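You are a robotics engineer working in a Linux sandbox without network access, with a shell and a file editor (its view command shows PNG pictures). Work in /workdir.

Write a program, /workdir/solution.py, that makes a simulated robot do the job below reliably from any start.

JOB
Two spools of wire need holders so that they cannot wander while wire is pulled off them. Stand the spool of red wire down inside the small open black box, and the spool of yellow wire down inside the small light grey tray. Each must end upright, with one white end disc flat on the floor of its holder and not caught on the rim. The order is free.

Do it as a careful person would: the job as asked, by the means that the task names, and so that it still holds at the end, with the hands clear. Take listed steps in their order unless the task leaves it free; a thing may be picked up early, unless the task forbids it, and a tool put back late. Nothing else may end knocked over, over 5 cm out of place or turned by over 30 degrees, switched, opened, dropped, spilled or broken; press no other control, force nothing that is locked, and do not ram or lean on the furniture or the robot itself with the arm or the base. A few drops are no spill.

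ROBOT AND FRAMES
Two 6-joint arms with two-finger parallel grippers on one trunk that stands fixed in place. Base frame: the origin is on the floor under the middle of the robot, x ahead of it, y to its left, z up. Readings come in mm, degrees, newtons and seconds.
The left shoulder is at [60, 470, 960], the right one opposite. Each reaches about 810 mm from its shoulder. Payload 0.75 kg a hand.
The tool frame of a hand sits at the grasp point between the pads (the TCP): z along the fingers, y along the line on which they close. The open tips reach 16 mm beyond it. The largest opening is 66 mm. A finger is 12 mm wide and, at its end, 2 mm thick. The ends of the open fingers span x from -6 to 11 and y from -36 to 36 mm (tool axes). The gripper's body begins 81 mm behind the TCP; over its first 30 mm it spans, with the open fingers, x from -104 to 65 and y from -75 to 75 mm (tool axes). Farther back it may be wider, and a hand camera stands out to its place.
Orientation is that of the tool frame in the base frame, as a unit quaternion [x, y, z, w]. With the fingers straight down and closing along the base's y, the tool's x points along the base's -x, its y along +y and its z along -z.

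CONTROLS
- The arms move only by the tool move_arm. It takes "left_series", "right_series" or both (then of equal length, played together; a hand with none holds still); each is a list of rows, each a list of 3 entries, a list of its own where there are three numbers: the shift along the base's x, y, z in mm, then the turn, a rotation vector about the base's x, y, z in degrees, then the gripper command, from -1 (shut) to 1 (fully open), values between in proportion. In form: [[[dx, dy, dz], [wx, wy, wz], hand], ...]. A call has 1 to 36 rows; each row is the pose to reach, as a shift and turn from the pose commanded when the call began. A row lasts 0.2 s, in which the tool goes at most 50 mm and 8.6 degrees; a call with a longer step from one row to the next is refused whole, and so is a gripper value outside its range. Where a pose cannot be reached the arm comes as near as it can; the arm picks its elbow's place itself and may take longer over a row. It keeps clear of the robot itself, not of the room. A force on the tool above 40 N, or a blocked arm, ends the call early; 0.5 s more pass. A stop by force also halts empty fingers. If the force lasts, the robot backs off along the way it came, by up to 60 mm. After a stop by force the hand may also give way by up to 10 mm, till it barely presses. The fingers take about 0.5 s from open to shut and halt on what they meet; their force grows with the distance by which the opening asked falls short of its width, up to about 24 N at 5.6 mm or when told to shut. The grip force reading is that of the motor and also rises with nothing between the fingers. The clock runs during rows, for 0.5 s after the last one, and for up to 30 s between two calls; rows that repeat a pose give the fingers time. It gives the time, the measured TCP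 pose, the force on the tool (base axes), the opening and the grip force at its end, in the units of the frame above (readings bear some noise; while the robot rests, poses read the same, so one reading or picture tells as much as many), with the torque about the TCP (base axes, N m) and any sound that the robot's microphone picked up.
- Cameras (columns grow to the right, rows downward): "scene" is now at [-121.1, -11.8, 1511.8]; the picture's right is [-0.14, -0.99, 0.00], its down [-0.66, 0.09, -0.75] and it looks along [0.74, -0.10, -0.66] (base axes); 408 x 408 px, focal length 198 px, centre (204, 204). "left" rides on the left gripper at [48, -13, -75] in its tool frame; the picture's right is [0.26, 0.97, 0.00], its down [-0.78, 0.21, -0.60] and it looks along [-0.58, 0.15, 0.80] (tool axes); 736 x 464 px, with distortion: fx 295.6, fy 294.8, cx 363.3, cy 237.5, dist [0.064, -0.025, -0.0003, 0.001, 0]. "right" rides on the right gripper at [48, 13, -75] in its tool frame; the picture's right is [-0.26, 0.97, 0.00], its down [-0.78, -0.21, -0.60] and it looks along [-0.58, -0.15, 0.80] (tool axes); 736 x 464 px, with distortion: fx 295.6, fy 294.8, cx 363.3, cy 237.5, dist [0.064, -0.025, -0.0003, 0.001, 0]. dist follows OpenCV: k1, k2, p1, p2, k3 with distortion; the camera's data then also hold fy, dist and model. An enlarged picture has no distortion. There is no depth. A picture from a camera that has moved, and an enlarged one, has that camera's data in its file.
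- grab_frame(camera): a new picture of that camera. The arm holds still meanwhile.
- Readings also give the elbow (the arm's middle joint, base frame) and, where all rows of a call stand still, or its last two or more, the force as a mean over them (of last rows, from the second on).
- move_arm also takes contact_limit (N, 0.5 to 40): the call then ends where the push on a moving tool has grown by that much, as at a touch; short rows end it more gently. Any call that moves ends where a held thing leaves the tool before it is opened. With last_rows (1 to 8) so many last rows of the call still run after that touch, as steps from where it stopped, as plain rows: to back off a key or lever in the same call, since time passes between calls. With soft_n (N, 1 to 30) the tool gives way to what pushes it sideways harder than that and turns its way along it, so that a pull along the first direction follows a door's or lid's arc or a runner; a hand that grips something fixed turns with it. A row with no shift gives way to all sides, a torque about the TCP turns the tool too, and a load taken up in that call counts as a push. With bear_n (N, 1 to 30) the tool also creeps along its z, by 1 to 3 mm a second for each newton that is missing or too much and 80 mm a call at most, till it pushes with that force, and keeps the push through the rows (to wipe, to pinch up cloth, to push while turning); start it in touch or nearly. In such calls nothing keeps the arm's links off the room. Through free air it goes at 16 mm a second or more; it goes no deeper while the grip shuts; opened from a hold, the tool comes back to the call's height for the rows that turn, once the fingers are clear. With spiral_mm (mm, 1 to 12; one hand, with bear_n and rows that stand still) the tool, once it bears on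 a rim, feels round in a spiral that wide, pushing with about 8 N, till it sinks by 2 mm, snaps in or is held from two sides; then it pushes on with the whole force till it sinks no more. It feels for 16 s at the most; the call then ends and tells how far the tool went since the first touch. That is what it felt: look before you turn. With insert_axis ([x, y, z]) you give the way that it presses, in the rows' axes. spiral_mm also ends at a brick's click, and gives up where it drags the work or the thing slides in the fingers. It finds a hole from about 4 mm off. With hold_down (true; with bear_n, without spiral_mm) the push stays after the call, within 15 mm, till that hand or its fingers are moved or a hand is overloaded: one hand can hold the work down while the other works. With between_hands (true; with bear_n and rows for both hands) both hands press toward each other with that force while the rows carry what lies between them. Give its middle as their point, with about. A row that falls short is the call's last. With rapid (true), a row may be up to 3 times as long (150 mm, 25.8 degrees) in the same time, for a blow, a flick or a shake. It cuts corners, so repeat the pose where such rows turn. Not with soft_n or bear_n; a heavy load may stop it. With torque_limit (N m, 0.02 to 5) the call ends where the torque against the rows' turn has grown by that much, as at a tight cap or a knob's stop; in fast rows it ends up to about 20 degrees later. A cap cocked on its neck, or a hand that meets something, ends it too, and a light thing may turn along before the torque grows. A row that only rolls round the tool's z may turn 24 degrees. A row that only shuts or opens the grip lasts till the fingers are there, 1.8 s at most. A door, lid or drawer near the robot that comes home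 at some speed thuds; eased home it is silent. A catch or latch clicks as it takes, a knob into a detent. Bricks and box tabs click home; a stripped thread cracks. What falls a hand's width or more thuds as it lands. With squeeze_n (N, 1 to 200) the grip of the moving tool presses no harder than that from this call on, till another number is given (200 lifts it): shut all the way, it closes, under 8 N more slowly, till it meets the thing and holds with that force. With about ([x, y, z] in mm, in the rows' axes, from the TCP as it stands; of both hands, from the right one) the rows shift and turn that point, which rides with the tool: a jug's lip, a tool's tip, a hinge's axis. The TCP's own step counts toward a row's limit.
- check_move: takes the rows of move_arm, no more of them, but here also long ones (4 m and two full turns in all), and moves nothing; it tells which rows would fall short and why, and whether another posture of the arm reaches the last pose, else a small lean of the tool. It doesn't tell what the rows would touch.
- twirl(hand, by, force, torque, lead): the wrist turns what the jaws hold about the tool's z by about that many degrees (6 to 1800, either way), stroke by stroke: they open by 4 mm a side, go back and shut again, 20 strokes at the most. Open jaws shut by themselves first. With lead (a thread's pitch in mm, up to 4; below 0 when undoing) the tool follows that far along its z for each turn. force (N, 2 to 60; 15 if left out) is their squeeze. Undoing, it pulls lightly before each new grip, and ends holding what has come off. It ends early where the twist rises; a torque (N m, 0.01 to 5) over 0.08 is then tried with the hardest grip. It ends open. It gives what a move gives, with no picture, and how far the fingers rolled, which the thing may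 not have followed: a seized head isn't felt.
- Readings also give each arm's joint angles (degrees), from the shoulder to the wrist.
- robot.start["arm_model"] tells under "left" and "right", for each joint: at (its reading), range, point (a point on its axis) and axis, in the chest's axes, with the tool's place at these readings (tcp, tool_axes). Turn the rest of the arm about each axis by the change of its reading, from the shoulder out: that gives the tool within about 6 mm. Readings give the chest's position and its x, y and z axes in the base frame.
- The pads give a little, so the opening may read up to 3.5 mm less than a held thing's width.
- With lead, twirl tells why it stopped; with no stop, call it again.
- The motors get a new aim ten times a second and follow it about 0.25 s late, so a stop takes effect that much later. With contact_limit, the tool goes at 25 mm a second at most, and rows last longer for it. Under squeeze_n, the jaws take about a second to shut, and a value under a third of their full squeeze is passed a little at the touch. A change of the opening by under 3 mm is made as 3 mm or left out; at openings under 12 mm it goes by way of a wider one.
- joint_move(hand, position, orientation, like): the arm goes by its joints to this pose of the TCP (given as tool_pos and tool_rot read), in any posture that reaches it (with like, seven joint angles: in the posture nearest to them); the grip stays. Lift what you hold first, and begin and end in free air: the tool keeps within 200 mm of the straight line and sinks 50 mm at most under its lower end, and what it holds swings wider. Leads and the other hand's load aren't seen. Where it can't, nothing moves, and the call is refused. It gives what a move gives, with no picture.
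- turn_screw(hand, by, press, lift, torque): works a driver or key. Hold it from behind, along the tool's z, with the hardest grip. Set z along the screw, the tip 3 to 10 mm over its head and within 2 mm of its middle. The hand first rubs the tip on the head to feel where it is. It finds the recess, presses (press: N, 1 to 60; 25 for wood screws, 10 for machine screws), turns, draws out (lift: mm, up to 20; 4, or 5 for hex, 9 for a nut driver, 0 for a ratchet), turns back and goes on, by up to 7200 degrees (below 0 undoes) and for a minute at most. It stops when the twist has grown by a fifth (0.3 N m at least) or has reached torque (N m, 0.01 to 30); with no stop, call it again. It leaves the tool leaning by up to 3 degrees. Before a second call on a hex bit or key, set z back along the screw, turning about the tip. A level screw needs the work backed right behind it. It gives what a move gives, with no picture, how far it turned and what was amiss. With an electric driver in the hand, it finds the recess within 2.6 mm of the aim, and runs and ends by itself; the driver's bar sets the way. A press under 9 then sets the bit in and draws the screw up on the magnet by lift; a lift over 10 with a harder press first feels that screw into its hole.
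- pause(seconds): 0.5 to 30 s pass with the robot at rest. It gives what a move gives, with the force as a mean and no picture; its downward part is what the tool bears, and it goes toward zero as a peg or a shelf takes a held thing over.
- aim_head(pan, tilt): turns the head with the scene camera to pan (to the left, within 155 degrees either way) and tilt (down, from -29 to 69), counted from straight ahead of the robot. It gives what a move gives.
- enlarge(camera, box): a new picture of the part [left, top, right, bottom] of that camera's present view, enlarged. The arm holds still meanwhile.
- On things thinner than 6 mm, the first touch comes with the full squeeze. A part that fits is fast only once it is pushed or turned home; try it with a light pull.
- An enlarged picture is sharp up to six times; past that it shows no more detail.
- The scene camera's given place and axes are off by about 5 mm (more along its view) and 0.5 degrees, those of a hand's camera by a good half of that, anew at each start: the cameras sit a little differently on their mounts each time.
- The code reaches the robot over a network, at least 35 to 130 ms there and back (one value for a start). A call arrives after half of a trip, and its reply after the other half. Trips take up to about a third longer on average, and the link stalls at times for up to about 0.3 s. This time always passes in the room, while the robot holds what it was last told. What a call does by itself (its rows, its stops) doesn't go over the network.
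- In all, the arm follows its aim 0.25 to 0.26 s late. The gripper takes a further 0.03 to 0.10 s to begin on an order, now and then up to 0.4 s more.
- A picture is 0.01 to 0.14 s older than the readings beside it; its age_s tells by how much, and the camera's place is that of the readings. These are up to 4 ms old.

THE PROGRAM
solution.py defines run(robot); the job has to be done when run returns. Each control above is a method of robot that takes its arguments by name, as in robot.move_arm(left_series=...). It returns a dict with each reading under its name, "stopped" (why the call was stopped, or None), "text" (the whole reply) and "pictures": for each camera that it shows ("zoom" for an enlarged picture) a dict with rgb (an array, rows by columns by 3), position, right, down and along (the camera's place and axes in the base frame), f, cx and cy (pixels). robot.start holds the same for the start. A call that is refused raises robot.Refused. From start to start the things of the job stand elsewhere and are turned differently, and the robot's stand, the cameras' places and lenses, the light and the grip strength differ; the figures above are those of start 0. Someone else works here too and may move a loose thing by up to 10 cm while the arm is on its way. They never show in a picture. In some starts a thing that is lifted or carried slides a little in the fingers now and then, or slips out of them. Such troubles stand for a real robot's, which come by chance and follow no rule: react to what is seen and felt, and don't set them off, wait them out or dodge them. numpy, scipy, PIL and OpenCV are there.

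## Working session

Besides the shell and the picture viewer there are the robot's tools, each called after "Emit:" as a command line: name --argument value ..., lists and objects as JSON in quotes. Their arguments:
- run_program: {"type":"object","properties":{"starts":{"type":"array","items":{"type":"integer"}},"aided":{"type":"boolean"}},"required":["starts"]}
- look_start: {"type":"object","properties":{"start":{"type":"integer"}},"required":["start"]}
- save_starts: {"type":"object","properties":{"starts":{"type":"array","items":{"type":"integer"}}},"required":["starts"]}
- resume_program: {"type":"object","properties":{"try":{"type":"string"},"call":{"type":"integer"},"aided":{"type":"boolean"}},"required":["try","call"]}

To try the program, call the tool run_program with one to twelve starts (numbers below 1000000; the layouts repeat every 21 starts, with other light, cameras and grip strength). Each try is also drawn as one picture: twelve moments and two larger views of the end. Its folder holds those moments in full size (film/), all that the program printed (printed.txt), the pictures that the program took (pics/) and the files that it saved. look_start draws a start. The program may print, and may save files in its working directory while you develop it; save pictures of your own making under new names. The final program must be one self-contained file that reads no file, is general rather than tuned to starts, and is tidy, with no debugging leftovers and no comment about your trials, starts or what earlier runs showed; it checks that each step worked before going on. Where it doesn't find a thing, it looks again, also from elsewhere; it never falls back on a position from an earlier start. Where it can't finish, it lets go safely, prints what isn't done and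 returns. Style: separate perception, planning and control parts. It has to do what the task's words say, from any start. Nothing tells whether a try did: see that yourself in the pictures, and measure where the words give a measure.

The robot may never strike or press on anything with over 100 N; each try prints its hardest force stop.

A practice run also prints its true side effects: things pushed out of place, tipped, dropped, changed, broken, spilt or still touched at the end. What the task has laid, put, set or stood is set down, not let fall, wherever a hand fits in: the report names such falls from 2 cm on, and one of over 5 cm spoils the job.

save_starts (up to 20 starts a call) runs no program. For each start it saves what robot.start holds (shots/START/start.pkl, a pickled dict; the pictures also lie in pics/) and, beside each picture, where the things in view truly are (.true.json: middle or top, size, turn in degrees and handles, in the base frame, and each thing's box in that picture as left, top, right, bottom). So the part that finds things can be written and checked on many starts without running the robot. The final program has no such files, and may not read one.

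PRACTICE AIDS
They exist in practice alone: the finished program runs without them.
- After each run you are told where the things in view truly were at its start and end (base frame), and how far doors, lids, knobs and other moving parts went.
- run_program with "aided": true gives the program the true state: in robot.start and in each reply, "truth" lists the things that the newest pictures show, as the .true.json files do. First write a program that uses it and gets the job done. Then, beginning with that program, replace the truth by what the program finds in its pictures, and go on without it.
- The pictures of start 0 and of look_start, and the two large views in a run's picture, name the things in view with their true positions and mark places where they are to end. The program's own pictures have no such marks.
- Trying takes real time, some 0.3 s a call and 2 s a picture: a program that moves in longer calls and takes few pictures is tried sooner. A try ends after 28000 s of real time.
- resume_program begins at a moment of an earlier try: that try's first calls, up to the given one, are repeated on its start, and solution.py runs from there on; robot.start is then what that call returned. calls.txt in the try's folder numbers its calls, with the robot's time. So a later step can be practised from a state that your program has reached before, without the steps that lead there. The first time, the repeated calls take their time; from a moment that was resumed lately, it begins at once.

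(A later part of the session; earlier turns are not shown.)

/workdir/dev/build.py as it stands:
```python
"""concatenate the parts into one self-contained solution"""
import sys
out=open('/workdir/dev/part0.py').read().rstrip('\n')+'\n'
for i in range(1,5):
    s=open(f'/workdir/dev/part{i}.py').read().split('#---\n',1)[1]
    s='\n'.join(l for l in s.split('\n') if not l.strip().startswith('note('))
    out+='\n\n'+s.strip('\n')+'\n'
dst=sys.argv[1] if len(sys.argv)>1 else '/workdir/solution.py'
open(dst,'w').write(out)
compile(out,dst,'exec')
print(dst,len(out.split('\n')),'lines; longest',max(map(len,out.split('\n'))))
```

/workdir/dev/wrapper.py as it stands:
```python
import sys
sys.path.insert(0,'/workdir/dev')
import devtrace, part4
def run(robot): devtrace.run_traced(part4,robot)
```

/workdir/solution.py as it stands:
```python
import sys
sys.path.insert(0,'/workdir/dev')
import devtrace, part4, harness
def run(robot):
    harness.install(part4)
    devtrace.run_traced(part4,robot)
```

```bash
cd /workdir; cat dev/part2.py
```

```text
from part1 import *
#---

# =============================================================================
# Planning
# =============================================================================

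FINGERS_DOWN = np.diag([-1.0, 1.0, -1.0])
GRIP_POINT = np.array([3.0, 0.0, 2.0])
EASY_REACH = 580.0
FULL_REACH = 601.0


class Arm:
    """Kinematics of one arm, from the robot's own description of it, and the poses at which it met a setback."""
    JOINTS = [0, 1, 3, 4, 5, 6]

    def __init__(self, start, side):
        model = start["arm_model"][side]
        chest = Pose(np.array(start["chest axes"]).T, np.array(start["chest position"]))
        self.side = side
        self.zero = np.array(model["at"])[self.JOINTS]
        self.ranges = np.array(model["range"])[self.JOINTS]
        self.points = chest.apply(model["point"])[self.JOINTS]
        self.axes = unit(np.array(model["axis"])[self.JOINTS] @ chest.rot.T)
        tool_axes = Rotation.from_matrix(chest.rot @ np.array(model["tool_axes"]).T).as_matrix()
        self.tool = Pose(tool_axes, chest.apply(model["tcp"]))
        self.shoulder = self.points[1]
        self.wrist = self.tool.local(self.points[4])
        self.setbacks = []

    def forward(self, joints, point=np.zeros(3)):
        """The tool's pose, and how a point of the tool shifts and turns with each joint."""
        link, pivots, axes = Pose.level(np.zeros(3)), [], []
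        for pivot, axis, rot in zip(self.points, self.axes, turn(self.axes * (joints - self.zero)[:, None])):
            pivots.append(link.apply(pivot))
            axes.append(link.rot @ axis)
            link = link @ Pose(rot, pivot - rot @ pivot)
        tool = link @ self.tool
        return tool, np.vstack([np.radians(np.cross(axes, tool.apply(point) - pivots)).T, np.transpose(axes)])

    def inverse(self, tool):
        """The joint angles for a pose, with the elbow and the wrist bent the way they are at the start."""
        def bend(cosine, now):
            return np.sign(now) * np.degrees(np.arccos(np.clip(cosine, -1, 1))) - now

        post, hinge, _, forearm, pitch, roll = self.axes
        upper, lower = self.points[2] - self.shoulder, self.points[4] - self.points[2]
        target = tool.apply(self.wrist) - self.shoulder
        base = swing(post, upper + lower, target)
        span = (target @ target - upper @ upper - lower @ lower) / np.sqrt(4 * (upper @ upper) * (lower @ lower))
        elbow = bend(span, swing(hinge, upper, lower))
        shoulder = swing(hinge, upper + turn(hinge * elbow) @ lower, target @ turn(post * base))
        rest = (turn(post * base) @ turn(hinge * (shoulder + elbow))).T @ tool.rot @ self.tool.rot.T
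        wrist = bend(forearm @ rest @ roll, swing(pitch, forearm, roll))
        twist = swing(forearm, turn(pitch * wrist) @ roll, rest @ roll)
        spin = swing(roll, pitch, (turn(forearm * twist) @ turn(pitch * wrist)).T @ rest @ pitch)
        return wrap(self.zero + [base, shoulder, elbow, twist, wrist, spin])

    def stretch(self, tool):
        return float(np.linalg.norm(tool.apply(self.wrist) - self.shoulder))

    def distance(self, points):
        """Level distance from the shoulder."""
        return np.linalg.norm((points - self.shoulder)[..., :2], axis=-1)

    def strain(self, tool):
        """A cost for holding the tool so; infinite out of reach, near a joint's end or with a straight wrist."""
        stretch = self.stretch(tool)
        if stretch > EASY_REACH + 12:
            return np.inf
        joints = self.inverse(tool)
        twist, wrist, spin = np.abs(joints[3:])
        if np.any(joints < self.ranges[:, 0] + 12) or np.any(joints > self.ranges[:, 1] - 12):
            return np.inf
        if wrist < 18 or twist > 110:
            return np.inf
        return max(stretch - EASY_REACH, 0.0) + 0.06 * (twist + spin) + 0.4 * max(30 - wrist, 0.0)

    def setbacks_near(self, tool):
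        steps = (tool.step_to(pose) for pose in self.setbacks)
        return sum(np.linalg.norm(step[:3]) < 100 and np.linalg.norm(step[3:]) < 30 for step in steps)

    def within_reach(self, tool, point):
        """The pose, leaned outward about a point of the tool as far as it takes to reach it."""
        place = tool.apply(point)
        sideways = turn(UP * heading(place - self.shoulder))[:, 1]
        for _ in range(60):
            if self.stretch(tool) <= FULL_REACH:
                break
            tool = tool_at(place, turn(-0.5 * sideways) @ tool.rot, point)
        return tool


def tool_turn(yaw, lean):
    """Fingers that close across the direction `yaw` and point down, `lean` degrees toward it."""
    return turn(UP * yaw) @ turn([0.0, -lean, 0.0]) @ FINGERS_DOWN


def tool_at(place, rot, point=GRIP_POINT):
    """The pose with this turn that has a point of the tool at that place."""
    return Pose(rot, place - rot @ point)


def backed(tool, distance):
    """The pose drawn back along the fingers."""
    return tool.shifted(-distance * tool.axis)


@dataclass
class Grip:
    """A way to hold a spool: the tool's pose in the spool's frame, and its lean when the spool is set down."""
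    tool: Pose
    lean: float
    width: float
    cost: float
    stands: bool


def rim_grip(lean, depth):
    """Across the top disc, the fingertips reaching `depth` beyond its face, to stand the spool."""
    point = np.array([GRIP_POINT[0], 0.0, Fingers.TIP_Z - depth])
    tool = tool_at(Spool.HALF * UP, tool_turn(0.0, lean), point)
    return Grip(tool, lean, 2 * Spool.RADIUS, cost=2.0 * (14 - depth), stands=True)


def face_grip(way):
    """On the faces of both discs, to lay a fallen spool where it can be stood up."""
    tool = tool_at(np.array([18.0, 0.0, 0.0]), np.array([[0.0, 0, -1], [-way, 0, 0], [0, way, 0]]))
    return Grip(tool, 0.0, 2 * Spool.HALF, cost=70.0, stands=False)


def foot_grip(lean, depth):
    """Across the bottom disc, to lay an overturned spool on its side."""
    grip = rim_grip(lean, depth)
    tool = Pose.level(np.zeros(3)).flipped() @ grip.tool
    return Grip(tool, lean - 90 * np.sign(lean), grip.width, cost=grip.cost + 90, stands=False)


GRIPS = ([rim_grip(lean, depth) for depth in (14.0, 8.0) for lean in sorted(range(-50, 51, 5), key=abs)]
         + [face_grip(way) for way in (1, -1)]
         + [foot_grip(lean, depth) for depth in (14.0, 8.0) for lean in (40, -40, 50, -50, 65, -65)])


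@dataclass
class Plan:
    """How one arm moves a spool: into its holder, or to `goal` on the bench if `holder` is None."""
    side: str
    colour: str
    grip: Grip
    spool: Pose
    rot: np.ndarray
    goal: Pose
    holder: Holder
    obstacles: np.ndarray
    cost: float


def room_for_hand(tool, obstacles):
    """How far the open fingers, and how far the gripper's body with its camera, are from hitting anything."""
    def nearest(gaps):
        gaps = np.array(gaps)
        return float((np.linalg.norm(np.maximum(gaps, 0.0), axis=0) + np.minimum(gaps.max(0), 0.0)).min())

    x, y, z = tool.local(obstacles).T
    up = np.maximum(Fingers.TIP_Z - z, 0.0)
    fingers = nearest([np.maximum(x - 10 - 0.2 * up, -1 - 0.4 * up - x),
                       np.maximum(np.abs(y) - 35 - 0.5 * up, 33 - np.abs(y)), z - Fingers.TIP_Z])
    body = nearest([np.maximum(x - 72, -104 - x), np.abs(y) - 75, z + 62])
    tips, corners = grid([-1.0, 10.0], [-35.0, 35.0], [Fingers.TIP_Z]), grid([-104.0, 72.0], [-75.0, 75.0], [-62.0])
    return (min(fingers, tool.apply(tips)[:, 2].min() - BENCH_Z),
            min(body, tool.apply(corners)[:, 2].min() - BENCH_Z))


def pose_cost(arm, tool, obstacles, wanted_room):
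    """A cost for having the hand at this pose round a spool; infinite where it can't be there."""
    lean = 180 - tool.tilt
    if lean > 56 or arm.stretch(tool.shifted(50 * UP)) > FULL_REACH:
        return np.inf
    strain = arm.strain(tool)
    if not np.isfinite(strain):
        return np.inf
    fingers, body = room_for_hand(tool, obstacles)
    if fingers < -2 or body < 12:
        return np.inf
    crowding = 3 * max(wanted_room - fingers, 0) + 10 * max(3 - fingers, 0) + 0.7 * max(35 - body, 0)
    return 0.3 * lean + strain + crowding + 8 * arm.setbacks_near(tool) ** 2


def best_pick(arm, grip, spool, obstacles):
    """The cost of taking a spool with this grip, and the spool's pose so turned that the grip fits best."""
    options = [spool.spun(angle) for angle in range(0, 360, 6)]
    costs = [pose_cost(arm, option @ grip.tool, obstacles, 10.0) for option in options]
    return min(costs), options[int(np.argmin(costs))]


def upright(rot, held):
    """The tool's turn near this one that has the held spool upright."""
    return turn_onto(rot @ held.axis, UP) @ rot


def resting(rot, held, place):
    """The tool pose with this turn at which the held spool has its lowest point at the height of `place`."""
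    return tool_at(place + Spool.hang(rot @ held.rot) * UP, rot, held.pos)


def best_rest(arm, grip, place, holder, obstacles):
    """The cost of setting a spool down with this grip, and the tool's turn for it.

    On the open bench the spool may be let go while it still leans a little; it then settles by itself.
    A lying spool is easiest to stand up with its top pointing aslant toward the arm.
    """
    best, held = (np.inf, None), grip.tool.inverse()
    for left_over in (0.0, 10.0, 20.0) if grip.stands and abs(grip.lean) >= 30 and not holder else (0.0,):
        for yaw in range(0, 360, 6):
            rot = tool_turn(yaw, grip.lean - np.sign(grip.lean) * left_over)
            cost = 0.7 * left_over + pose_cost(arm, resting(rot, held, place), obstacles, 6.0 if holder else 10.0)
            if not grip.stands:
                cost += abs(abs(swing(UP, rot @ held.axis, arm.shoulder - place)) - 60)
            if cost < best[0]:
                best = (cost, rot)
    return best


def plan_move(arm, scene, colour, spool, goal, holder, bound=np.inf):
    """The best plan for this arm that costs less than `bound`, or None."""
    obstacles, best = scene.obstacles(colour), None
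    place = goal.pos - holder.depth * UP if holder else goal.pos
    for grip in GRIPS:
        cost = grip.cost + (2 * max(abs(grip.lean) - holder.lean_limit, 0) if holder else 0)
        if cost + 0.3 * abs(grip.lean) >= bound or (spool.tilt < 1 and grip.lean < 0):
            continue
        pick_cost, turned = best_pick(arm, grip, spool, obstacles)
        if cost + pick_cost < bound:
            rest_cost, rot = best_rest(arm, grip, place, holder, obstacles)
            if cost + pick_cost + rest_cost < bound:
                bound = cost + pick_cost + rest_cost
                best = Plan(arm.side, colour, grip, turned, rot, goal, holder, obstacles, bound)
    return best


def plan_into_holder(arms, scene, colour, spool):
    goal, best = scene.holders[colour], None
    if spool.tilt < 1 and all(np.linalg.norm(other.pos - goal.pos) > 55 for other in scene.other_spools(colour)):
        for arm in arms:
            bound = best.cost if best else np.inf
            best = plan_move(arm, scene, colour, spool, goal, HOLDERS[colour], bound) or best
    return best


def bench_places(free, near, arms, count):
    """Free places close to a point that these arms reach with ease, the best first."""
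    points, room = free
    costs = 0.2 * np.linalg.norm((points - near)[:, :2], axis=1) + np.maximum(85 - room, 0)
    for arm in arms:
        costs += np.maximum(np.abs(arm.distance(points) - 460) - 100, 0)
    places = []
    for point in points[np.argsort(costs)]:
        if point[0] < 560 and all(np.linalg.norm(point - place) > 90 for place in places):
            places.append(point)
        if len(places) == count:
            break
    return places


def plan_job(arms, scene, colour, spool):
    """The next move for this spool: into its holder, or first to a better place on the bench, or None."""
    detour = 30.0
    best = plan_into_holder(arms, scene, colour, spool)
    if best and best.cost < 2 * detour:
        return best
    bound = best.cost if best else np.inf
    last_arm = min(arms, key=lambda arm: arm.distance(scene.holders[colour].pos))
    for arm in arms:
        for place in bench_places(scene.free, spool.pos, [arm, last_arm], 2):
            then = plan_into_holder([last_arm], scene, colour, Pose.level(place + Spool.HALF * UP))
            if then:
                plan = plan_move(arm, scene, colour, spool, Pose.level(place), None, bound - then.cost - detour)
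                if plan:
                    best, bound = plan, plan.cost + then.cost + detour
    return best


def next_plan(arms, scene, colours):
    """The next move for the first of these spools for which there is one, or None. Either end up will do at need."""
    plans = (plan_job(arms, scene, colour, spool) for colour in filter(scene.shows, colours)
             for spool in (scene.spools[colour], scene.spools[colour].flipped()))
    return next(filter(None, plans), None)


def carry_height(obstacles, start, end):
    """The height for a spool's lowest point at which it clears everything on a straight way."""
    way = (end - start)[:2]
    offsets = (obstacles - start)[:, :2]
    shares = np.clip(offsets @ way / max(way @ way, 1.0), 0, 1)
    in_the_way = np.linalg.norm(offsets - shares[:, None] * way, axis=1) < Spool.RADIUS + 20
    return obstacles[in_the_way, 2].max(initial=BENCH_Z + 28) + 16
```

```bash
cd /workdir; cat dev/part3.py dev/part4.py
```

```text
from part2 import *
#---

# =============================================================================
# Control
# =============================================================================

OPEN, SHUT = 1.0, -1.0
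EMPTY_GAP = 20.0


class Setback(Exception):
    """A step did not work; the job is taken up again from a new look at the bench."""


def seen(pose, name):
    if pose is None:
        raise Setback(f"the {name} is not to be seen where it was")
    return pose


def attempt(label, step, *arguments, tries=1):
    """Run a step; tell whether it worked."""
    for _ in range(tries):
        try:
            step(*arguments)
            return True
        except Setback as setback:
            print(f"{label}: {setback}")
    return False


class Friction:
    """Learns how far each joint's command must lead it: a sag, plus a band in the way that it moves."""
    BAND = np.array([0.15, 1.15, 0.4, 0.08, 0.22, 0.15])
    NOISE = np.array([0.05, 0.08, 0.17, 0.1, 0.2, 0.12])
    SAG_PER_METRE = np.array([0.0, -4.0, -4.0, 0.0, 2.0, 0.0])

    def __init__(self):
        self.state = np.stack([np.zeros(6), self.BAND], axis=1)
        self.cover = np.array([np.diag([0.5 ** 2, (0.1 * band) ** 2]) for band in self.BAND])

    def lead(self, ways, reach):
        return self.state[:, 0] + self.SAG_PER_METRE * (reach - 300) / 1000 + ways * self.state[:, 1]

    def doubt(self, distance):
        """The longer a move, the more the sag may have changed."""
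        self.cover[:, 0, 0] += (self.NOISE * (1 + min(distance / 60, 4))) ** 2
        self.cover[:, 1, 1] += (0.015 * self.BAND) ** 2

    def learn(self, lead, ways, reach):
        """Kalman update from the lead that a move ended with."""
        effect = np.stack([np.ones(6), ways], axis=1)
        link = np.einsum("jab,jb->ja", self.cover, effect)
        gain = link / ((link * effect).sum(1) + self.NOISE ** 2)[:, None] * np.abs(ways)[:, None]
        self.state += gain * (lead - self.lead(ways, reach))[:, None]
        self.state[:, 1] = np.clip(self.state[:, 1], 0.4 * self.BAND, 1.8 * self.BAND)
        self.cover -= gain[:, :, None] * link[:, None, :]


class Hand:
    """One arm with its gripper and camera. Its poses are readings, set right by what the camera saw.

    `held` is the pose of a held thing in the tool frame, `parted` the pose at which the last one left the fingers.
    """
    MAX_ROWS = 36

    def __init__(self, robot, side):
        self.robot, self.side = robot, side
        self.arm = Arm(robot.start, side)
        self.friction = Friction()
        self.skew, self.offset = np.eye(3), np.zeros(3)
        self.grip, self.held, self.parted = OPEN, None, None
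        self._read(robot.start)
        self.path = [self.joints]
        self._anchor()
        self.mount = self.reading.inverse() @ View(robot.start["pictures"][side]).camera
        self.calibration = 0.0

    def _read(self, reply):
        rot = Rotation.from_quat(reply[f"{self.side}_tool_rot"]).as_matrix()
        self.reading = Pose(rot, np.array(reply[f"{self.side}_tool_pos"], float))
        self.gap = reply[f"{self.side}_finger_gap"]
        coarse = np.array(reply[f"{self.side}_joint angles"])[Arm.JOINTS]
        tool, jacobian = self.arm.forward(coarse)
        self.joints = coarse + np.linalg.solve(jacobian.T @ jacobian + np.eye(6),
                                               jacobian.T @ tool.step_to(self.reading))

    def _reach(self, joints):
        return self.arm.distance(self.arm.forward(joints)[0].apply(self.arm.wrist))

    def _lead(self, joints):
        return self.friction.lead(self.ways, self._reach(joints))

    def _anchor(self):
        """Take it that the arm is told to be where it rests."""
        self.ways = np.zeros(6)
        self.command = self.joints + self._lead(self.joints)
        self.friction.doubt(np.inf)

    def _set_right(self, reading):
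        return Pose(self.skew @ reading.rot, reading.pos + self.offset)

    @property
    def pose(self):
        return self._set_right(self.reading)

    def _pose_before_stop(self):
        """Where the hand was on its last path shortly before it came to rest."""
        poses = [self.arm.forward(joints)[0] for joints in self.path]
        now = np.argmin([np.linalg.norm(pose.pos - self.reading.pos) for pose in poses])
        return self._set_right(poses[max(now - 2, 0)])

    def _as_read(self, pose, point):
        return self.arm.within_reach(Pose(self.skew.T @ pose.rot, pose.pos - self.offset), point)

    def _send(self, commands):
        """Play joint commands as rows."""
        while commands:
            told, rows = self.command, []
            origin = last = self.arm.forward(told)[0]
            while commands and len(rows) < self.MAX_ROWS:
                tool = self.arm.forward(commands[0])[0]
                step = last.step_to(tool)
                if np.linalg.norm(step[:3]) > 47 or np.linalg.norm(step[3:]) > 8.2:
                    commands.insert(0, (self.command + commands[0]) / 2)
                    continue
                self.command, last = commands.pop(0), tool
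                row = origin.step_to(tool)
                rows.append([row[:3].tolist(), row[3:].tolist(), self.grip])
            try:
                reply = self.robot.move_arm(**{f"{self.side}_series": rows})
            except self.robot.Refused as refusal:
                self.command = told
                raise Setback(str(refusal)) from refusal
            self._read(reply)
            lag = last.step_to(self.reading)
            if reply["stopped"] or np.linalg.norm(lag[:3]) > 60 or np.linalg.norm(lag[3:]) > 15:
                self._anchor()
                raise Setback(reply["stopped"] or "the arm fell short")

    def _follow(self, path, free):
        """Lead the joints along a path, each command running ahead by what friction takes."""
        start, self.path, commands = self.reading, [self.joints] + path, []
        for before, after in zip(self.path, path):
            self.ways = np.where(np.abs(after - before) > 0.004, np.sign(after - before), self.ways)
            commands.append(after + self._lead(after))
        self._send(commands + commands[-1:])
        if free:
            self.friction.doubt(np.linalg.norm(self.reading.pos - start.pos))
            self.friction.learn(self.command - self.joints, self.ways, self._reach(self.joints))

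    def travel(self, pose, point=GRIP_POINT, pace=25.0):
        """Take a point of the tool along a straight line, easing in and out."""
        goal = self._as_read(pose, point)
        start, end = self.joints, self.arm.inverse(goal)
        begin, finish = self.reading.apply(point), goal.apply(point)
        count = 2 + int(1.5 * max(np.linalg.norm(finish - begin) / pace, np.abs(end - start).max() / 6))
        path = []
        for share in np.arange(1, count + 1) / count:
            share = share * share * (3 - 2 * share)
            rot = self.arm.forward(start + share * (end - start))[0].rot
            tool = tool_at(begin + share * (finish - begin), rot, point)
            path.append(self.arm.inverse(self.arm.within_reach(tool, point)))
        self._follow(path, free=True)

    def nudge(self, pose, point=GRIP_POINT, free=True):
        """A short step that puts a point of the tool before its turn and spares a joint a slight reversal."""
        goal = self._as_read(pose, point)
        jacobian = self.arm.forward(self.joints, point)[1]
        error = np.r_[goal.apply(point) - self.reading.apply(point), self.reading.step_to(goal)[3:]]
        weights = np.array([10.0, 10.0, 5.0, 1.0, 1.0, 0.5])
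        damping = np.full(6, 0.15)
        for _ in range(3):
            step = np.linalg.solve(jacobian.T * weights @ jacobian + np.diag(damping), jacobian.T * weights @ error)
            damping[(step * self.ways < 0) & (np.abs(step) < 0.25 * Friction.BAND)] = 1e6
        count = 3 + int(np.linalg.norm(error[:3]) / 7)
        shares = np.r_[0.05, np.arange(1, count + 1) / count]
        self._follow([self.joints + share * step for share in shares], free)

    def go(self, pose, point=GRIP_POINT):
        step = self.pose.step_to(pose)
        if np.linalg.norm(step[:3]) > 30 or np.linalg.norm(step[3:]) > 8:
            self.travel(pose, point, pace=15.0)
        else:
            self.nudge(pose, point)

    def set_grip(self, grip):
        if self.held:
            self.parted = self.pose @ self.held
        self.grip, self.held = grip, None
        self._send([self.command] * 3)

    def still_holds(self):
        """Whether the fingers, read anew, are still kept apart by the thing they took."""
        if self.held:
            self._read(self.robot.pause(seconds=0.5))
            if self.gap < EMPTY_GAP:
                self.parted, self.held = self._pose_before_stop() @ self.held, None
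        return bool(self.held)

    def look(self):
        """A picture from the hand's camera, with the fingers blanked out."""
        view = View(self.robot.grab_frame(camera=self.side)["pictures"][self.side])
        view.camera = self.pose @ self.mount
        if self.calibration < 0.95 and self.grip == OPEN:
            self._calibrate(view)
        view.hide(self.pose, Fingers(self.gap).hulls())
        return view

    def _calibrate(self, view):
        """Find where the camera really sits, from where it sees the fingers."""
        fit = fit_model(view, Fingers(self.gap), self.pose, [3, 3, 3, 0.1, 0.1, 0.1], 5)
        if fit.good(max(0.7, self.calibration)):
            self.mount = fit.pose.inverse() @ view.camera
            self.calibration = fit.support
            view.camera = self.pose @ self.mount

    def level_by(self, thing, height):
        """Set the hand's pose right by a thing known to stand level at that height. Returns the thing's pose."""
        fix = turn_onto(thing.axis, UP)
        place = self.pose.pos + fix @ (thing.pos - self.pose.pos)
        rise = (height - place[2]) * UP
        self.skew, self.offset = fix @ self.skew, self.offset + rise
        return Pose(fix @ thing.rot, place + rise)

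    def park(self):
        """Up and out to the side, clear of the things and of the head camera's view."""
        if self.pose.pos[2] < BENCH_Z + 90:
            self.travel(Pose(self.pose.rot, np.r_[self.pose.pos[:2], BENCH_Z + 120]))
        place = np.array([250.0, 380.0 * np.sign(self.arm.shoulder[1]), BENCH_Z + 250])
        if np.linalg.norm(self.pose.pos - place) > 40:
            self.travel(Pose(tool_turn(0.0, 0.0), place), pace=40.0)


class Lookout:
    """Looks over the bench with the head camera, and with the hand cameras for what that misses."""

    def __init__(self, robot, hands):
        self.robot, self.hands, self.last_known = robot, hands, {}
        robot.aim_head(pan=0, tilt=52)
        self.wide = View(robot.grab_frame(camera="scene")["pictures"]["scene"])

    def zoom(self, centre, half=155.0):
        size = min(half * self.wide.scale(centre), len(self.wide.rgb) / 2)
        pixel = np.clip(self.wide.project(centre), size, len(self.wide.rgb) - size)
        box = np.r_[pixel - size, pixel + size].tolist()
        return View(self.robot.enlarge(camera="scene", box=box)["pictures"]["zoom"])

    def overview(self):
        return self.zoom(np.array([450.0, 0.0, BENCH_Z]), 430.0)

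    def _further_views(self):
        """Closer and wider looks from the head, then looks from each hand. Each with a way to see closer."""
        for centre in grid([330.0, 560.0], [0.0, 330.0, -330.0], [BENCH_Z]):
            yield self.zoom(centre, 250.0), self.zoom
        for hand in self.hands:
            for x, y in ((300.0, 100.0), (450.0, 130.0), (380.0, 400.0)):
                place = np.array([x, y * np.sign(hand.arm.shoulder[1]), BENCH_Z + 180])
                if attempt("looking round", hand.travel, Pose(tool_turn(0.0, -10.0), place)):
                    view = hand.look()
                    yield view, lambda _, view=view: view
            self._clear_view()

    def _clear_view(self):
        for hand in self.hands:
            attempt("parking", hand.park, tries=2)

    def survey(self):
        """The scene, looked at from more places till it shows both spools and both holders. Parks the hands."""
        self._clear_view()
        view = self.overview()
        scene = Scene({}, {}, [], free_places(view))
        read_view(scene, view, self.zoom)
        views = self._further_views()
        while not all(map(scene.shows, HOLDERS)) and (further := next(views, None)):
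            read_view(scene, *further)
        self._clear_view()
        for colour, pose in scene.spools.items():
            scene.spools[colour] = self.last_known[colour] = head_first(pose, self.last_known.get(colour, pose))
        return scene
from part3 import *
#---

# =============================================================================
# The job
# =============================================================================

ROUNDS = 16
FOOT = np.array([0.0, 0.0, -Spool.HALF])
STANDOFFS = (80.0, 28.0, 9.0, 0.0)


def pick(hand, plan):
    """Bring the fingers round the spool by sight, step by step, and shut them."""
    spool, stage = plan.spool, 0
    hand.travel(backed(spool @ plan.grip.tool, STANDOFFS[0]), pace=35.0)
    for step in range(18):
        spool = seen(track_spool(hand.look(), SPOOLS[plan.colour], spool, hand.pose, known=step > 0), "spool")
        if plan.spool.tilt < 1 and spool.tilt < 10 and abs(spool.pos[2] - plan.spool.pos[2]) < 10:
            spool = hand.level_by(spool, plan.spool.pos[2])
        goal = spool @ plan.grip.tool
        miss = np.abs(backed(goal, STANDOFFS[stage]).local(hand.pose.apply(GRIP_POINT)) - GRIP_POINT)
        note('pick miss', STANDOFFS[stage], miss, 'turn', hand.pose.step_to(goal)[3:])
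        if STANDOFFS[stage] == 0 and np.all(miss < [3.5, 2.5, 2.5]):
            break
        if stage == 0 or (miss[0] < 4.5 and miss[1] < 2.5):
            stage = min(stage + 1, len(STANDOFFS) - 1)
        elif miss[0] > 12 or miss[1] > 8:
            stage = 1
        hand.go(backed(goal, STANDOFFS[stage]))
    else:
        raise Setback("the fingers did not come round the spool")
    held = hand.pose.inverse() @ spool
    hand.set_grip(SHUT)
    note('gap', hand.gap)
    if abs(hand.gap - plan.grip.width + 1) > 4:
        raise Setback("the fingers did not shut on the spool")
    hand.held = held


def check_grip(hand, plan):
    """Look how the spool now sits in the fingers. Returns the view with the spool blanked out."""
    view = hand.look()
    spool = track_held(view, SPOOLS[plan.colour], hand.pose @ hand.held, hand.pose)
    if spool is None:
        raise Setback("the spool has slipped")
    hand.held = hand.pose.inverse() @ spool
    view.hide(spool, Spool.hulls(1.5))
    return view


def underside(hand):
    """The height of the held spool's lowest point."""
    spool = hand.pose @ hand.held
    return spool.pos[2] - Spool.hang(spool.rot)


def lift(hand, height):
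    for _ in range(2):
        missing = height - underside(hand)
        if missing > 5:
            hand.go(hand.pose.shifted(missing * UP))


def carry(hand, rot, place, height):
    hand.travel(resting(rot, hand.held, np.r_[place[:2], height]), hand.held.pos, pace=22.0)


def touch_down(hand, rest):
    """Lower the spool till the arm lags behind its command. Returns how far above `rest` that was."""
    point = hand.held.pos
    hand.go(rest.shifted(5 * UP), point)
    for depth in (3.0, 7.0, 11.0, 15.0):
        hand.nudge(rest.shifted(-depth * UP), point, free=False)
        above = hand.pose.apply(point)[2] - rest.apply(point)[2]
        note('touch', depth, above)
        if above + depth > 2.5:
            break
    return above


def release(hand):
    hand.set_grip(OPEN)
    hand.travel(backed(hand.pose, 55.0), pace=14.0)


def lower_into(hand, plan):
    """Centre the spool over its holder by sight, and lower it onto the holder's floor. Returns the holder's pose."""
    holder, pose = plan.holder, plan.goal
    for step in range(20):
        pose = seen(track_holder(check_grip(hand, plan), holder, pose, known=step > 0), holder.name)
        spool = hand.pose @ hand.held
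        lowest = underside(hand) - pose.pos[2]
        room = (holder.play - np.abs(pose.local(spool.apply(FOOT))[:2])).min()
        rot = upright(plan.rot, hand.held)
        note('place', pose.local(spool.apply(FOOT)), spool.tilt, room, hand.held.pos, hand.gap)
        if lowest < -3.5 and room > -2:
            break
        if lowest > 10:
            height = 6.0
        else:
            height = -8.0 if room > 1.3 and spool.tilt < 3 else 4.0
        hand.go(resting(rot, hand.held, pose.pos + height * UP), hand.held.apply(FOOT))
    else:
        raise Setback(f"the spool did not go into the {holder.name}")
    if touch_down(hand, resting(rot, hand.held, pose.pos - holder.depth * UP)) > 8:
        raise Setback(f"the spool stuck in the {holder.name}")
    return pose


def check_seat(hand, plan, spool, pose):
    """Look whether the spool, let go at `spool`, stands flat in its holder at `pose`."""
    view = hand.look()
    spool = seen(track_spool(view, SPOOLS[plan.colour], spool, hand.pose, known=True), "spool")
    view.hide(spool, Spool.hulls(1.5))
    pose = seen(track_holder(view, plan.holder, pose, known=True), plan.holder.name)
    note('seated', (pose.inverse() @ spool).apply(FOOT), (pose.inverse() @ spool).tilt)
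    if not plan.holder.seats(pose, spool, slack=5.0):
        raise Setback(f"the spool is not flat in the {plan.holder.name}")


def move_spool(hand, plan):
    pick(hand, plan)
    height = max(carry_height(plan.obstacles, plan.spool.pos, plan.goal.pos), underside(hand) + 15)
    lift(hand, height)
    check_grip(hand, plan)
    if plan.holder:
        carry(hand, upright(plan.rot, hand.held), plan.goal.pos, height)
        pose = lower_into(hand, plan)
        spool = hand.pose @ hand.held
        release(hand)
        check_seat(hand, plan, spool, pose)
    else:
        carry(hand, plan.rot, plan.goal.pos, height)
        check_grip(hand, plan)
        touch_down(hand, resting(plan.rot, hand.held, plan.goal.pos))
        release(hand)


def let_go(hand, plan, lookout):
    """After a setback: set down on a free place what the hand still holds, and draw back with open fingers."""
    if hand.still_holds():
        places = bench_places(free_places(lookout.overview()), hand.pose.pos, [hand.arm], 1)
        place = places[0] if places else np.r_[plan.spool.pos[:2], BENCH_Z]
        height = carry_height(plan.obstacles, hand.pose.pos, place)
        lift(hand, height)
        attempt("letting go", check_grip, hand, plan)
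        rot = upright(plan.rot, hand.held) if plan.holder else plan.rot
        carry(hand, rot, place, height)
        touch_down(hand, resting(rot, hand.held, place))
    elif hand.gap < EMPTY_GAP:
        hand.travel(hand.pose.shifted(40 * UP))
    release(hand)


def carry_out(hand, plan, lookout):
    """Make a planned move and end with the hand free. Tells whether it worked."""
    hand.parted = None
    worked = attempt(f"{plan.colour} spool", move_spool, hand, plan)
    if not worked:
        hand.arm.setbacks.append(hand.pose)
        attempt("letting go", let_go, hand, plan, lookout, tries=3)
    if hand.parted:
        lookout.last_known[plan.colour] = hand.parted
        note('parted', hand.parted.pos, hand.parted.axis)
    return worked


def run(robot):
    hands = {side: Hand(robot, side) for side in ("left", "right")}
    arms = [hand.arm for hand in hands.values()]
    lookout = Lookout(robot, list(hands.values()))
    order, placed, idle_rounds = list(HOLDERS), set(), 0
    scene = lookout.survey()
    for _ in range(ROUNDS):
        note('scene', {k: (p.pos, round(p.tilt), round(heading(p.axis))) for k, p in scene.spools.items()}, {k: (p.pos, round(p.yaw)) for k, p in scene.holders.items()})
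        plan = next_plan(arms, scene, [colour for colour in order if colour not in placed])
        idle_rounds = 0 if plan else idle_rounds + 1
        if len(placed) == len(HOLDERS) or idle_rounds == 2:
            break
        if plan:
            note('plan', plan.colour, plan.side, bool(plan.holder), plan.goal.pos, 'lean', plan.grip.lean, 'gc', plan.grip.cost, 'cost', plan.cost)
            if not carry_out(hands[plan.side], plan, lookout):
                order.sort(key=lambda colour: colour == plan.colour)
            elif plan.holder:
                placed.add(plan.colour)
        scene = lookout.survey()
        placed = set(filter(scene.seated, placed))
    for colour, holder in HOLDERS.items():
        print(f"{colour} spool in the {holder.name}: {'done' if colour in placed else 'NOT done'}")
```

```bash
cd /workdir; sed -n 222,290p dev/part1.py; cat dev/devtrace.py; cat dev/fin.py; cat dev/summ.py
```

```text
        reach = np.abs(along) @ self.half - max(inset, 0.0) - 2.0
        places = np.linspace(-reach, reach, int(2 * reach / spacing) + 1)[:, None]
        return normal * (np.abs(normal) @ self.half - inset) + places * along + z * UP

    def walls(self):
        return np.concatenate([self._line(normal, inset, -share * self.height, 4.0) for normal in self.NORMALS
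                               for inset, share in ((0.0, 0.0), (self.WALL, 0.0), (1.0, 0.3), (1.0, 0.6))])

    def seats(self, pose, spool, slack):
        """Whether a spool stands upright on the floor of this holder, allowing for errors of `slack` mm."""
        inside = pose.inverse() @ spool
        sunk = abs(inside.pos[2] - Spool.HALF + self.depth) < slack
        return bool(sunk and inside.tilt < 1.5 * slack and np.all(np.abs(inside.pos[:2]) < self.play + slack))

    def _faces(self, normal, eye):
        return normal @ eye > np.abs(normal) @ self.half

    def _outline_edges(self, normal, eye):
        """One side's outline against the bench, and its rim where a wall shows beside it."""
        along = np.cross(UP, normal)
        beyond = normal @ eye - np.abs(normal) @ self.half
        facing = self._faces(normal, eye)
        yield Edges.make(self._line(normal, 0.0, -self.height * facing), along, normal, self.toward_bench)
        if beyond > 0.12 * eye[2]:
            yield Edges.make(self._line(normal, 0.0, 0.0), along, normal, -GREY, 0.5)
        if beyond < -0.12 * eye[2]:
            yield Edges.make(self._line(normal, self.WALL, 0.0), along, normal, GREY, 0.5)
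        if facing != self._faces(along, eye):
            corner = (normal + along) * self.half - np.arange(2.0, self.height - 1, 3.0)[:, None] * UP
            yield Edges.make(corner, UP, normal + along, self.toward_bench)

    def _rim_edges(self, normal, eye):
        """Both edges of one side's rim. The walls mirror the bench, so from close by these are the surer ones."""
        along, outer = np.cross(UP, normal), self._line(normal, 0.0, 0.0)
        yield Edges.make(self._line(normal, self.WALL, 0.0), along, normal, GREY, 0.5)
        if not self.black:
            yield Edges.make(outer, along, normal, -BLUE)
        elif not self._faces(normal, eye):
            yield Edges.make(outer, along, normal, self.toward_bench)
        else:
            yield Edges.make(outer, along, normal, self.toward_bench, doubt=0.5)
            yield Edges.make(outer - self.height * UP, along, normal, self.toward_bench, 0.5)

    def edges(self, pose, view):
        side_edges = self._rim_edges if view.scale(pose.pos) > 1.2 else self._outline_edges
        eye = pose.local(view.camera.pos)
        return Edges.join([group for normal in self.NORMALS for group in side_edges(normal, eye)])

    def likeness(self, view, pose, shifts):
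        """How much the picture looks like this holder at each shift of the pose, from 0 to 1."""
        def mean(image, points):
            return view.mean(image, pose.apply(points) + shifts[:, None])
        eye = pose.local(view.camera.pos)
        own = view.dark if self.black else view.pale
        other = 1 - view.black if self.black else view.warm
        sides = []
        for normal in self.NORMALS:
            z = -self.height * self._faces(normal, eye)
            inside = np.concatenate([self._line(normal, inset, z * self.black, 9.0) for inset in (2.5, 6.0, 16.0)])
            outside = np.concatenate([self._line(normal, inset, z, 9.0) for inset in (-2.5, -6.0)])
            sides.append(mean(own, inside) * mean(other, outside))
        return np.mean(sides, axis=0)


class Fingers:
    """The two wedge-shaped fingers as their own camera sees them, in the tool frame."""
    TIP_Z = 16.0
    OUTLINE = (((8.5, -0.1, 16.0), (0.4, -0.1, 16.0), 10, (0.0, -1.0, 0.0)),
               ((-2.2, 0.2, 13.0), (-10.0, 2.3, -9.0), 14, (0.0, -1.0, 0.0)),
"""dev wrapper: logs calls, fits and overlays"""
import sys,pickle,os,time,traceback
sys.path.insert(0,'/workdir/dev')
import numpy as np,cv2
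np.set_printoptions(suppress=True,linewidth=250,precision=1)
def attach(M,robot):
    from viz import draw
    os.makedirs('ov',exist_ok=True)
    f=open('log.txt','w');st={'n':0,'t':0,'views':{}};recs=[]
    pickle.dump(robot.start,open('start.pkl','wb'))
    def say(*a): print(f"[{st['n']} {st['t']}]",*a,file=f,flush=True)
    class R:
        Refused=robot.Refused;start=robot.start
        def __getattr__(s,name):
            def call(**kw):
                o=getattr(robot,name)(**kw);st['n']+=1;st['t']=o.get('t',st['t'])
                extra=[l for l in o['text'].split('\n') if not l.startswith(('left_','right_','chest','head','t:','left joints','right joints','taken')) and 'times; it has' not in l]
                if o.get('stopped') or extra: say('!!',name,extra)
                if name=='enlarge' and 'truth' in o and kw['box'][2]-kw['box'][0]>150:
                    say('TRUTH',[(t['name'][:3]+t['name'][-3:],t['centre'],t.get('tilt'),t['yaw']) for t in o['truth'] if 'centre' in t and t['name'] in('red wire spool','yellow wire spool','antistatic box','offcut tray')])
                recs.append((name,kw,{k:v for k,v in o.items() if k!='pictures'}))
                return o
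            return call
    def note(*a):
        if len(a)==5 and isinstance(a[1],M.View):
            tag,view,model,fit,prior=a
            if fit is None: say(tag,'NONE');items=[(model,prior,(255,0,0))]
            else:
                say(tag,type(model).__name__,'sup %.2f n %d'%(fit.support,fit.count),'d',prior.step_to(fit.pose),'merit %.0f'%fit.merit);items=[(model,fit.pose,(0,255,0) if fit.good() else (255,0,0))]
            if st['views'].get('v') is not view: st['views']={'v':view,'items':[]}
            st['views']['items']+=items
            hand=view.rgb.shape[1]>500
            cv2.imwrite(f"ov/{st['n']:03d}.jpg",draw(view,st['views']['items'],k=1.5 if hand else 3,crop=(130,0,600,330) if hand else (86,122,322,286))[...,::-1])
        else: say(*[round(float(x),2) if isinstance(x,float) else x for x in a])
    M.HOOK[0]=note
    H=M.Hand;fo=H._follow
    def follow(self,path,free,*a,**k):
        j0=self.joints;r='STOP'
        try: fo(self,path,free,*a,**k);r=''
        finally:
            e=self.arm.forward(path[-1])[0].step_to(self.reading)
            say('  move',self.side,len(path),'to',self.reading.pos,'err',e,'dq',np.array2string(path[-1]-j0,precision=2),'qerr',np.array2string(self.joints-path[-1],precision=2),'band',np.array2string(self.friction.state[:,1],precision=2),'gap',self.gap,r)
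    H._follow=follow
    return R(),say,recs
def run_traced(M,robot):
    r,say,recs=attach(M,robot)
    try: M.run(r)
    except Exception:
        say(traceback.format_exc());raise
    finally: pickle.dump(recs,open('recs.pkl','wb'))
"""final offsets from the truth in aided runs"""
import sys,glob,pickle,numpy as np,re
np.set_printoptions(precision=1,suppress=True)
for d in sorted(sum((glob.glob('/workdir/runs/'+a+'*') for a in sys.argv[1:]),[]),key=lambda s:(s.split('_')[0],len(s),s)):
    recs=pickle.load(open(d+'/recs.pkl','rb'));first={};last={}
    for n,kw,o in recs:
        for t in o.get('truth',[]):
            if 'centre' in t: first.setdefault(t['name'],t);last[t['name']]=t
    out=[]
    for s,h in (('red wire spool','antistatic box'),('yellow wire spool','offcut tray')):
        if s in last and h in last:
            y=np.radians(last[h]['yaw']);v=np.subtract(last[s]['centre'],last[h]['centre'])
            out.append(f"{s[:3]} off {np.array([v[0]*np.cos(y)+v[1]*np.sin(y),-v[0]*np.sin(y)+v[1]*np.cos(y)])} z {last[s]['centre'][2]} tilt {last[s].get('tilt')} moved {np.linalg.norm(np.subtract(last[h]['centre'],first[h]['centre'])):.0f}")
    L=open(d+'/log.txt').read()
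    print(d.split('/')[-1],' | '.join(out),'| slips',L.count('left the tool'),'places',L.count('] place'),'picks',L.count('pick miss'))
import sys,glob,re
for d in sorted(sum((glob.glob('/workdir/runs/'+a+'*') for a in sys.argv[1:]),[]),key=lambda s:(s.split('_')[0],len(s),s)):
    try: L=open(d+'/log.txt').read().split('\n')
    except: continue
    print('==',d.split('/')[-1],'end',L[-2][:12] if len(L)>1 else '')
    out=[];np_=0;npl=0;minroom=99;minsup={}
    for l in L:
        m=re.match(r'\[(\d+) [\d.]+\] (.*)',l)
        if not m:
            if l.strip(): out.append('   '+l[:160])
            continue
        n,t=m.groups();t=re.sub(' +',' ',t)
        if t.startswith('plan'): out.append(f'\n  {n} {t}');
        elif t.startswith('pick miss'): np_+=1
        elif t.startswith('gap'): out.append(f' | picks {np_} {t}');np_=0
        elif t.startswith('place'):
            npl+=1
        elif t.startswith('touch'):
            out.append(f' | pl {npl} {t}' if npl else f' {t}');npl=0
        elif t.startswith('seated') or t.startswith('awkward'): out.append(' | '+t)
        elif t.startswith('!!'): out.append(f' | {n} '+t[:90])
        elif 'NONE' in t: out.append(f' | {n} {t}')
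        m=re.match(r'(\w+) (\w+) sup ([\d.]+) n (\d+)',t)
        if m:
            k=m[1]+m[2];v=(float(m[3]),int(m[4]),n)
            minsup[k]=min(minsup.get(k,(9,)),v)
    print(''.join(out).lstrip('\n'));print('  minsup',minsup)
```

```bash
cd /workdir; cp dev/wrapper.py solution.py; mkdir -p dev/v4; cp dev/part*.py dev/v4/; ls runs | tail -5; python3 dev/build.py /tmp/sol_check.py
```

```text
018_start22
018_start87
018_start88
019_start86
019_start91
/tmp/sol_check.py 1453 lines; longest 117
```

Emit:
run_program --starts '[63]' --aided true

```text
start 63: the program ran to its end; ended at 113 s after 70 calls; force stops 0; side effects: none; picture: runs/020_start63/film.png
truly, at the start (base frame, mm): red wire spool middle [426.0, 179.0, 779.0], turned 85.0 degrees; antistatic box top [568.0, 145.0, 762.0], turned -142.0 degrees; yellow wire spool middle [510.0, 23.0, 779.0], turned 119.0 degrees; offcut tray top [528.0, -206.0, 762.0], turned -178.0 degrees; antistatic box middle [568.0, 145.0, 775.0], turned -142.0 degrees; offcut tray middle [528.0, -206.0, 770.0], turned -178.0 degrees; index card middle [625.0, 285.0, 760.0], turned -90.0 degrees; cable offcut middle [523.0, 430.0, 762.0], turned -90.0 degrees; ink pad middle [740.0, 185.0, 768.0], turned -90.0 degrees; antistatic brush middle [670.0, -115.0, 773.0], turned -15.0 degrees; green wire spool middle [715.0, 20.0, 779.0], turned -90.0 degrees; rubber stamp middle [740.0, 300.0, 799.0], turned -90.0 degrees; antistatic box lid middle [660.0, -230.0, 764.0], turned -90.0 degrees
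truly, at the end (base frame, mm): red wire spool middle [570.0, 143.0, 781.0], turned 127.0 degrees; antistatic box top [570.0, 143.0, 762.0], turned -142.0 degrees; yellow wire spool middle [531.0, -205.0, 781.0], turned 104.0 degrees; offcut tray top [528.0, -206.0, 762.0], turned -178.0 degrees; offcut tray middle [528.0, -206.0, 770.0], turned -178.0 degrees
truly, parts that move: flux remover spray trigger turns from 0 (shut) to 20 (open) degrees: -0 at the start, -0 to -0 on the way, -0 at the end
red spool: the spool is not to be seen where it was
red spool in the black box: done
yellow spool in the grey tray: done
```

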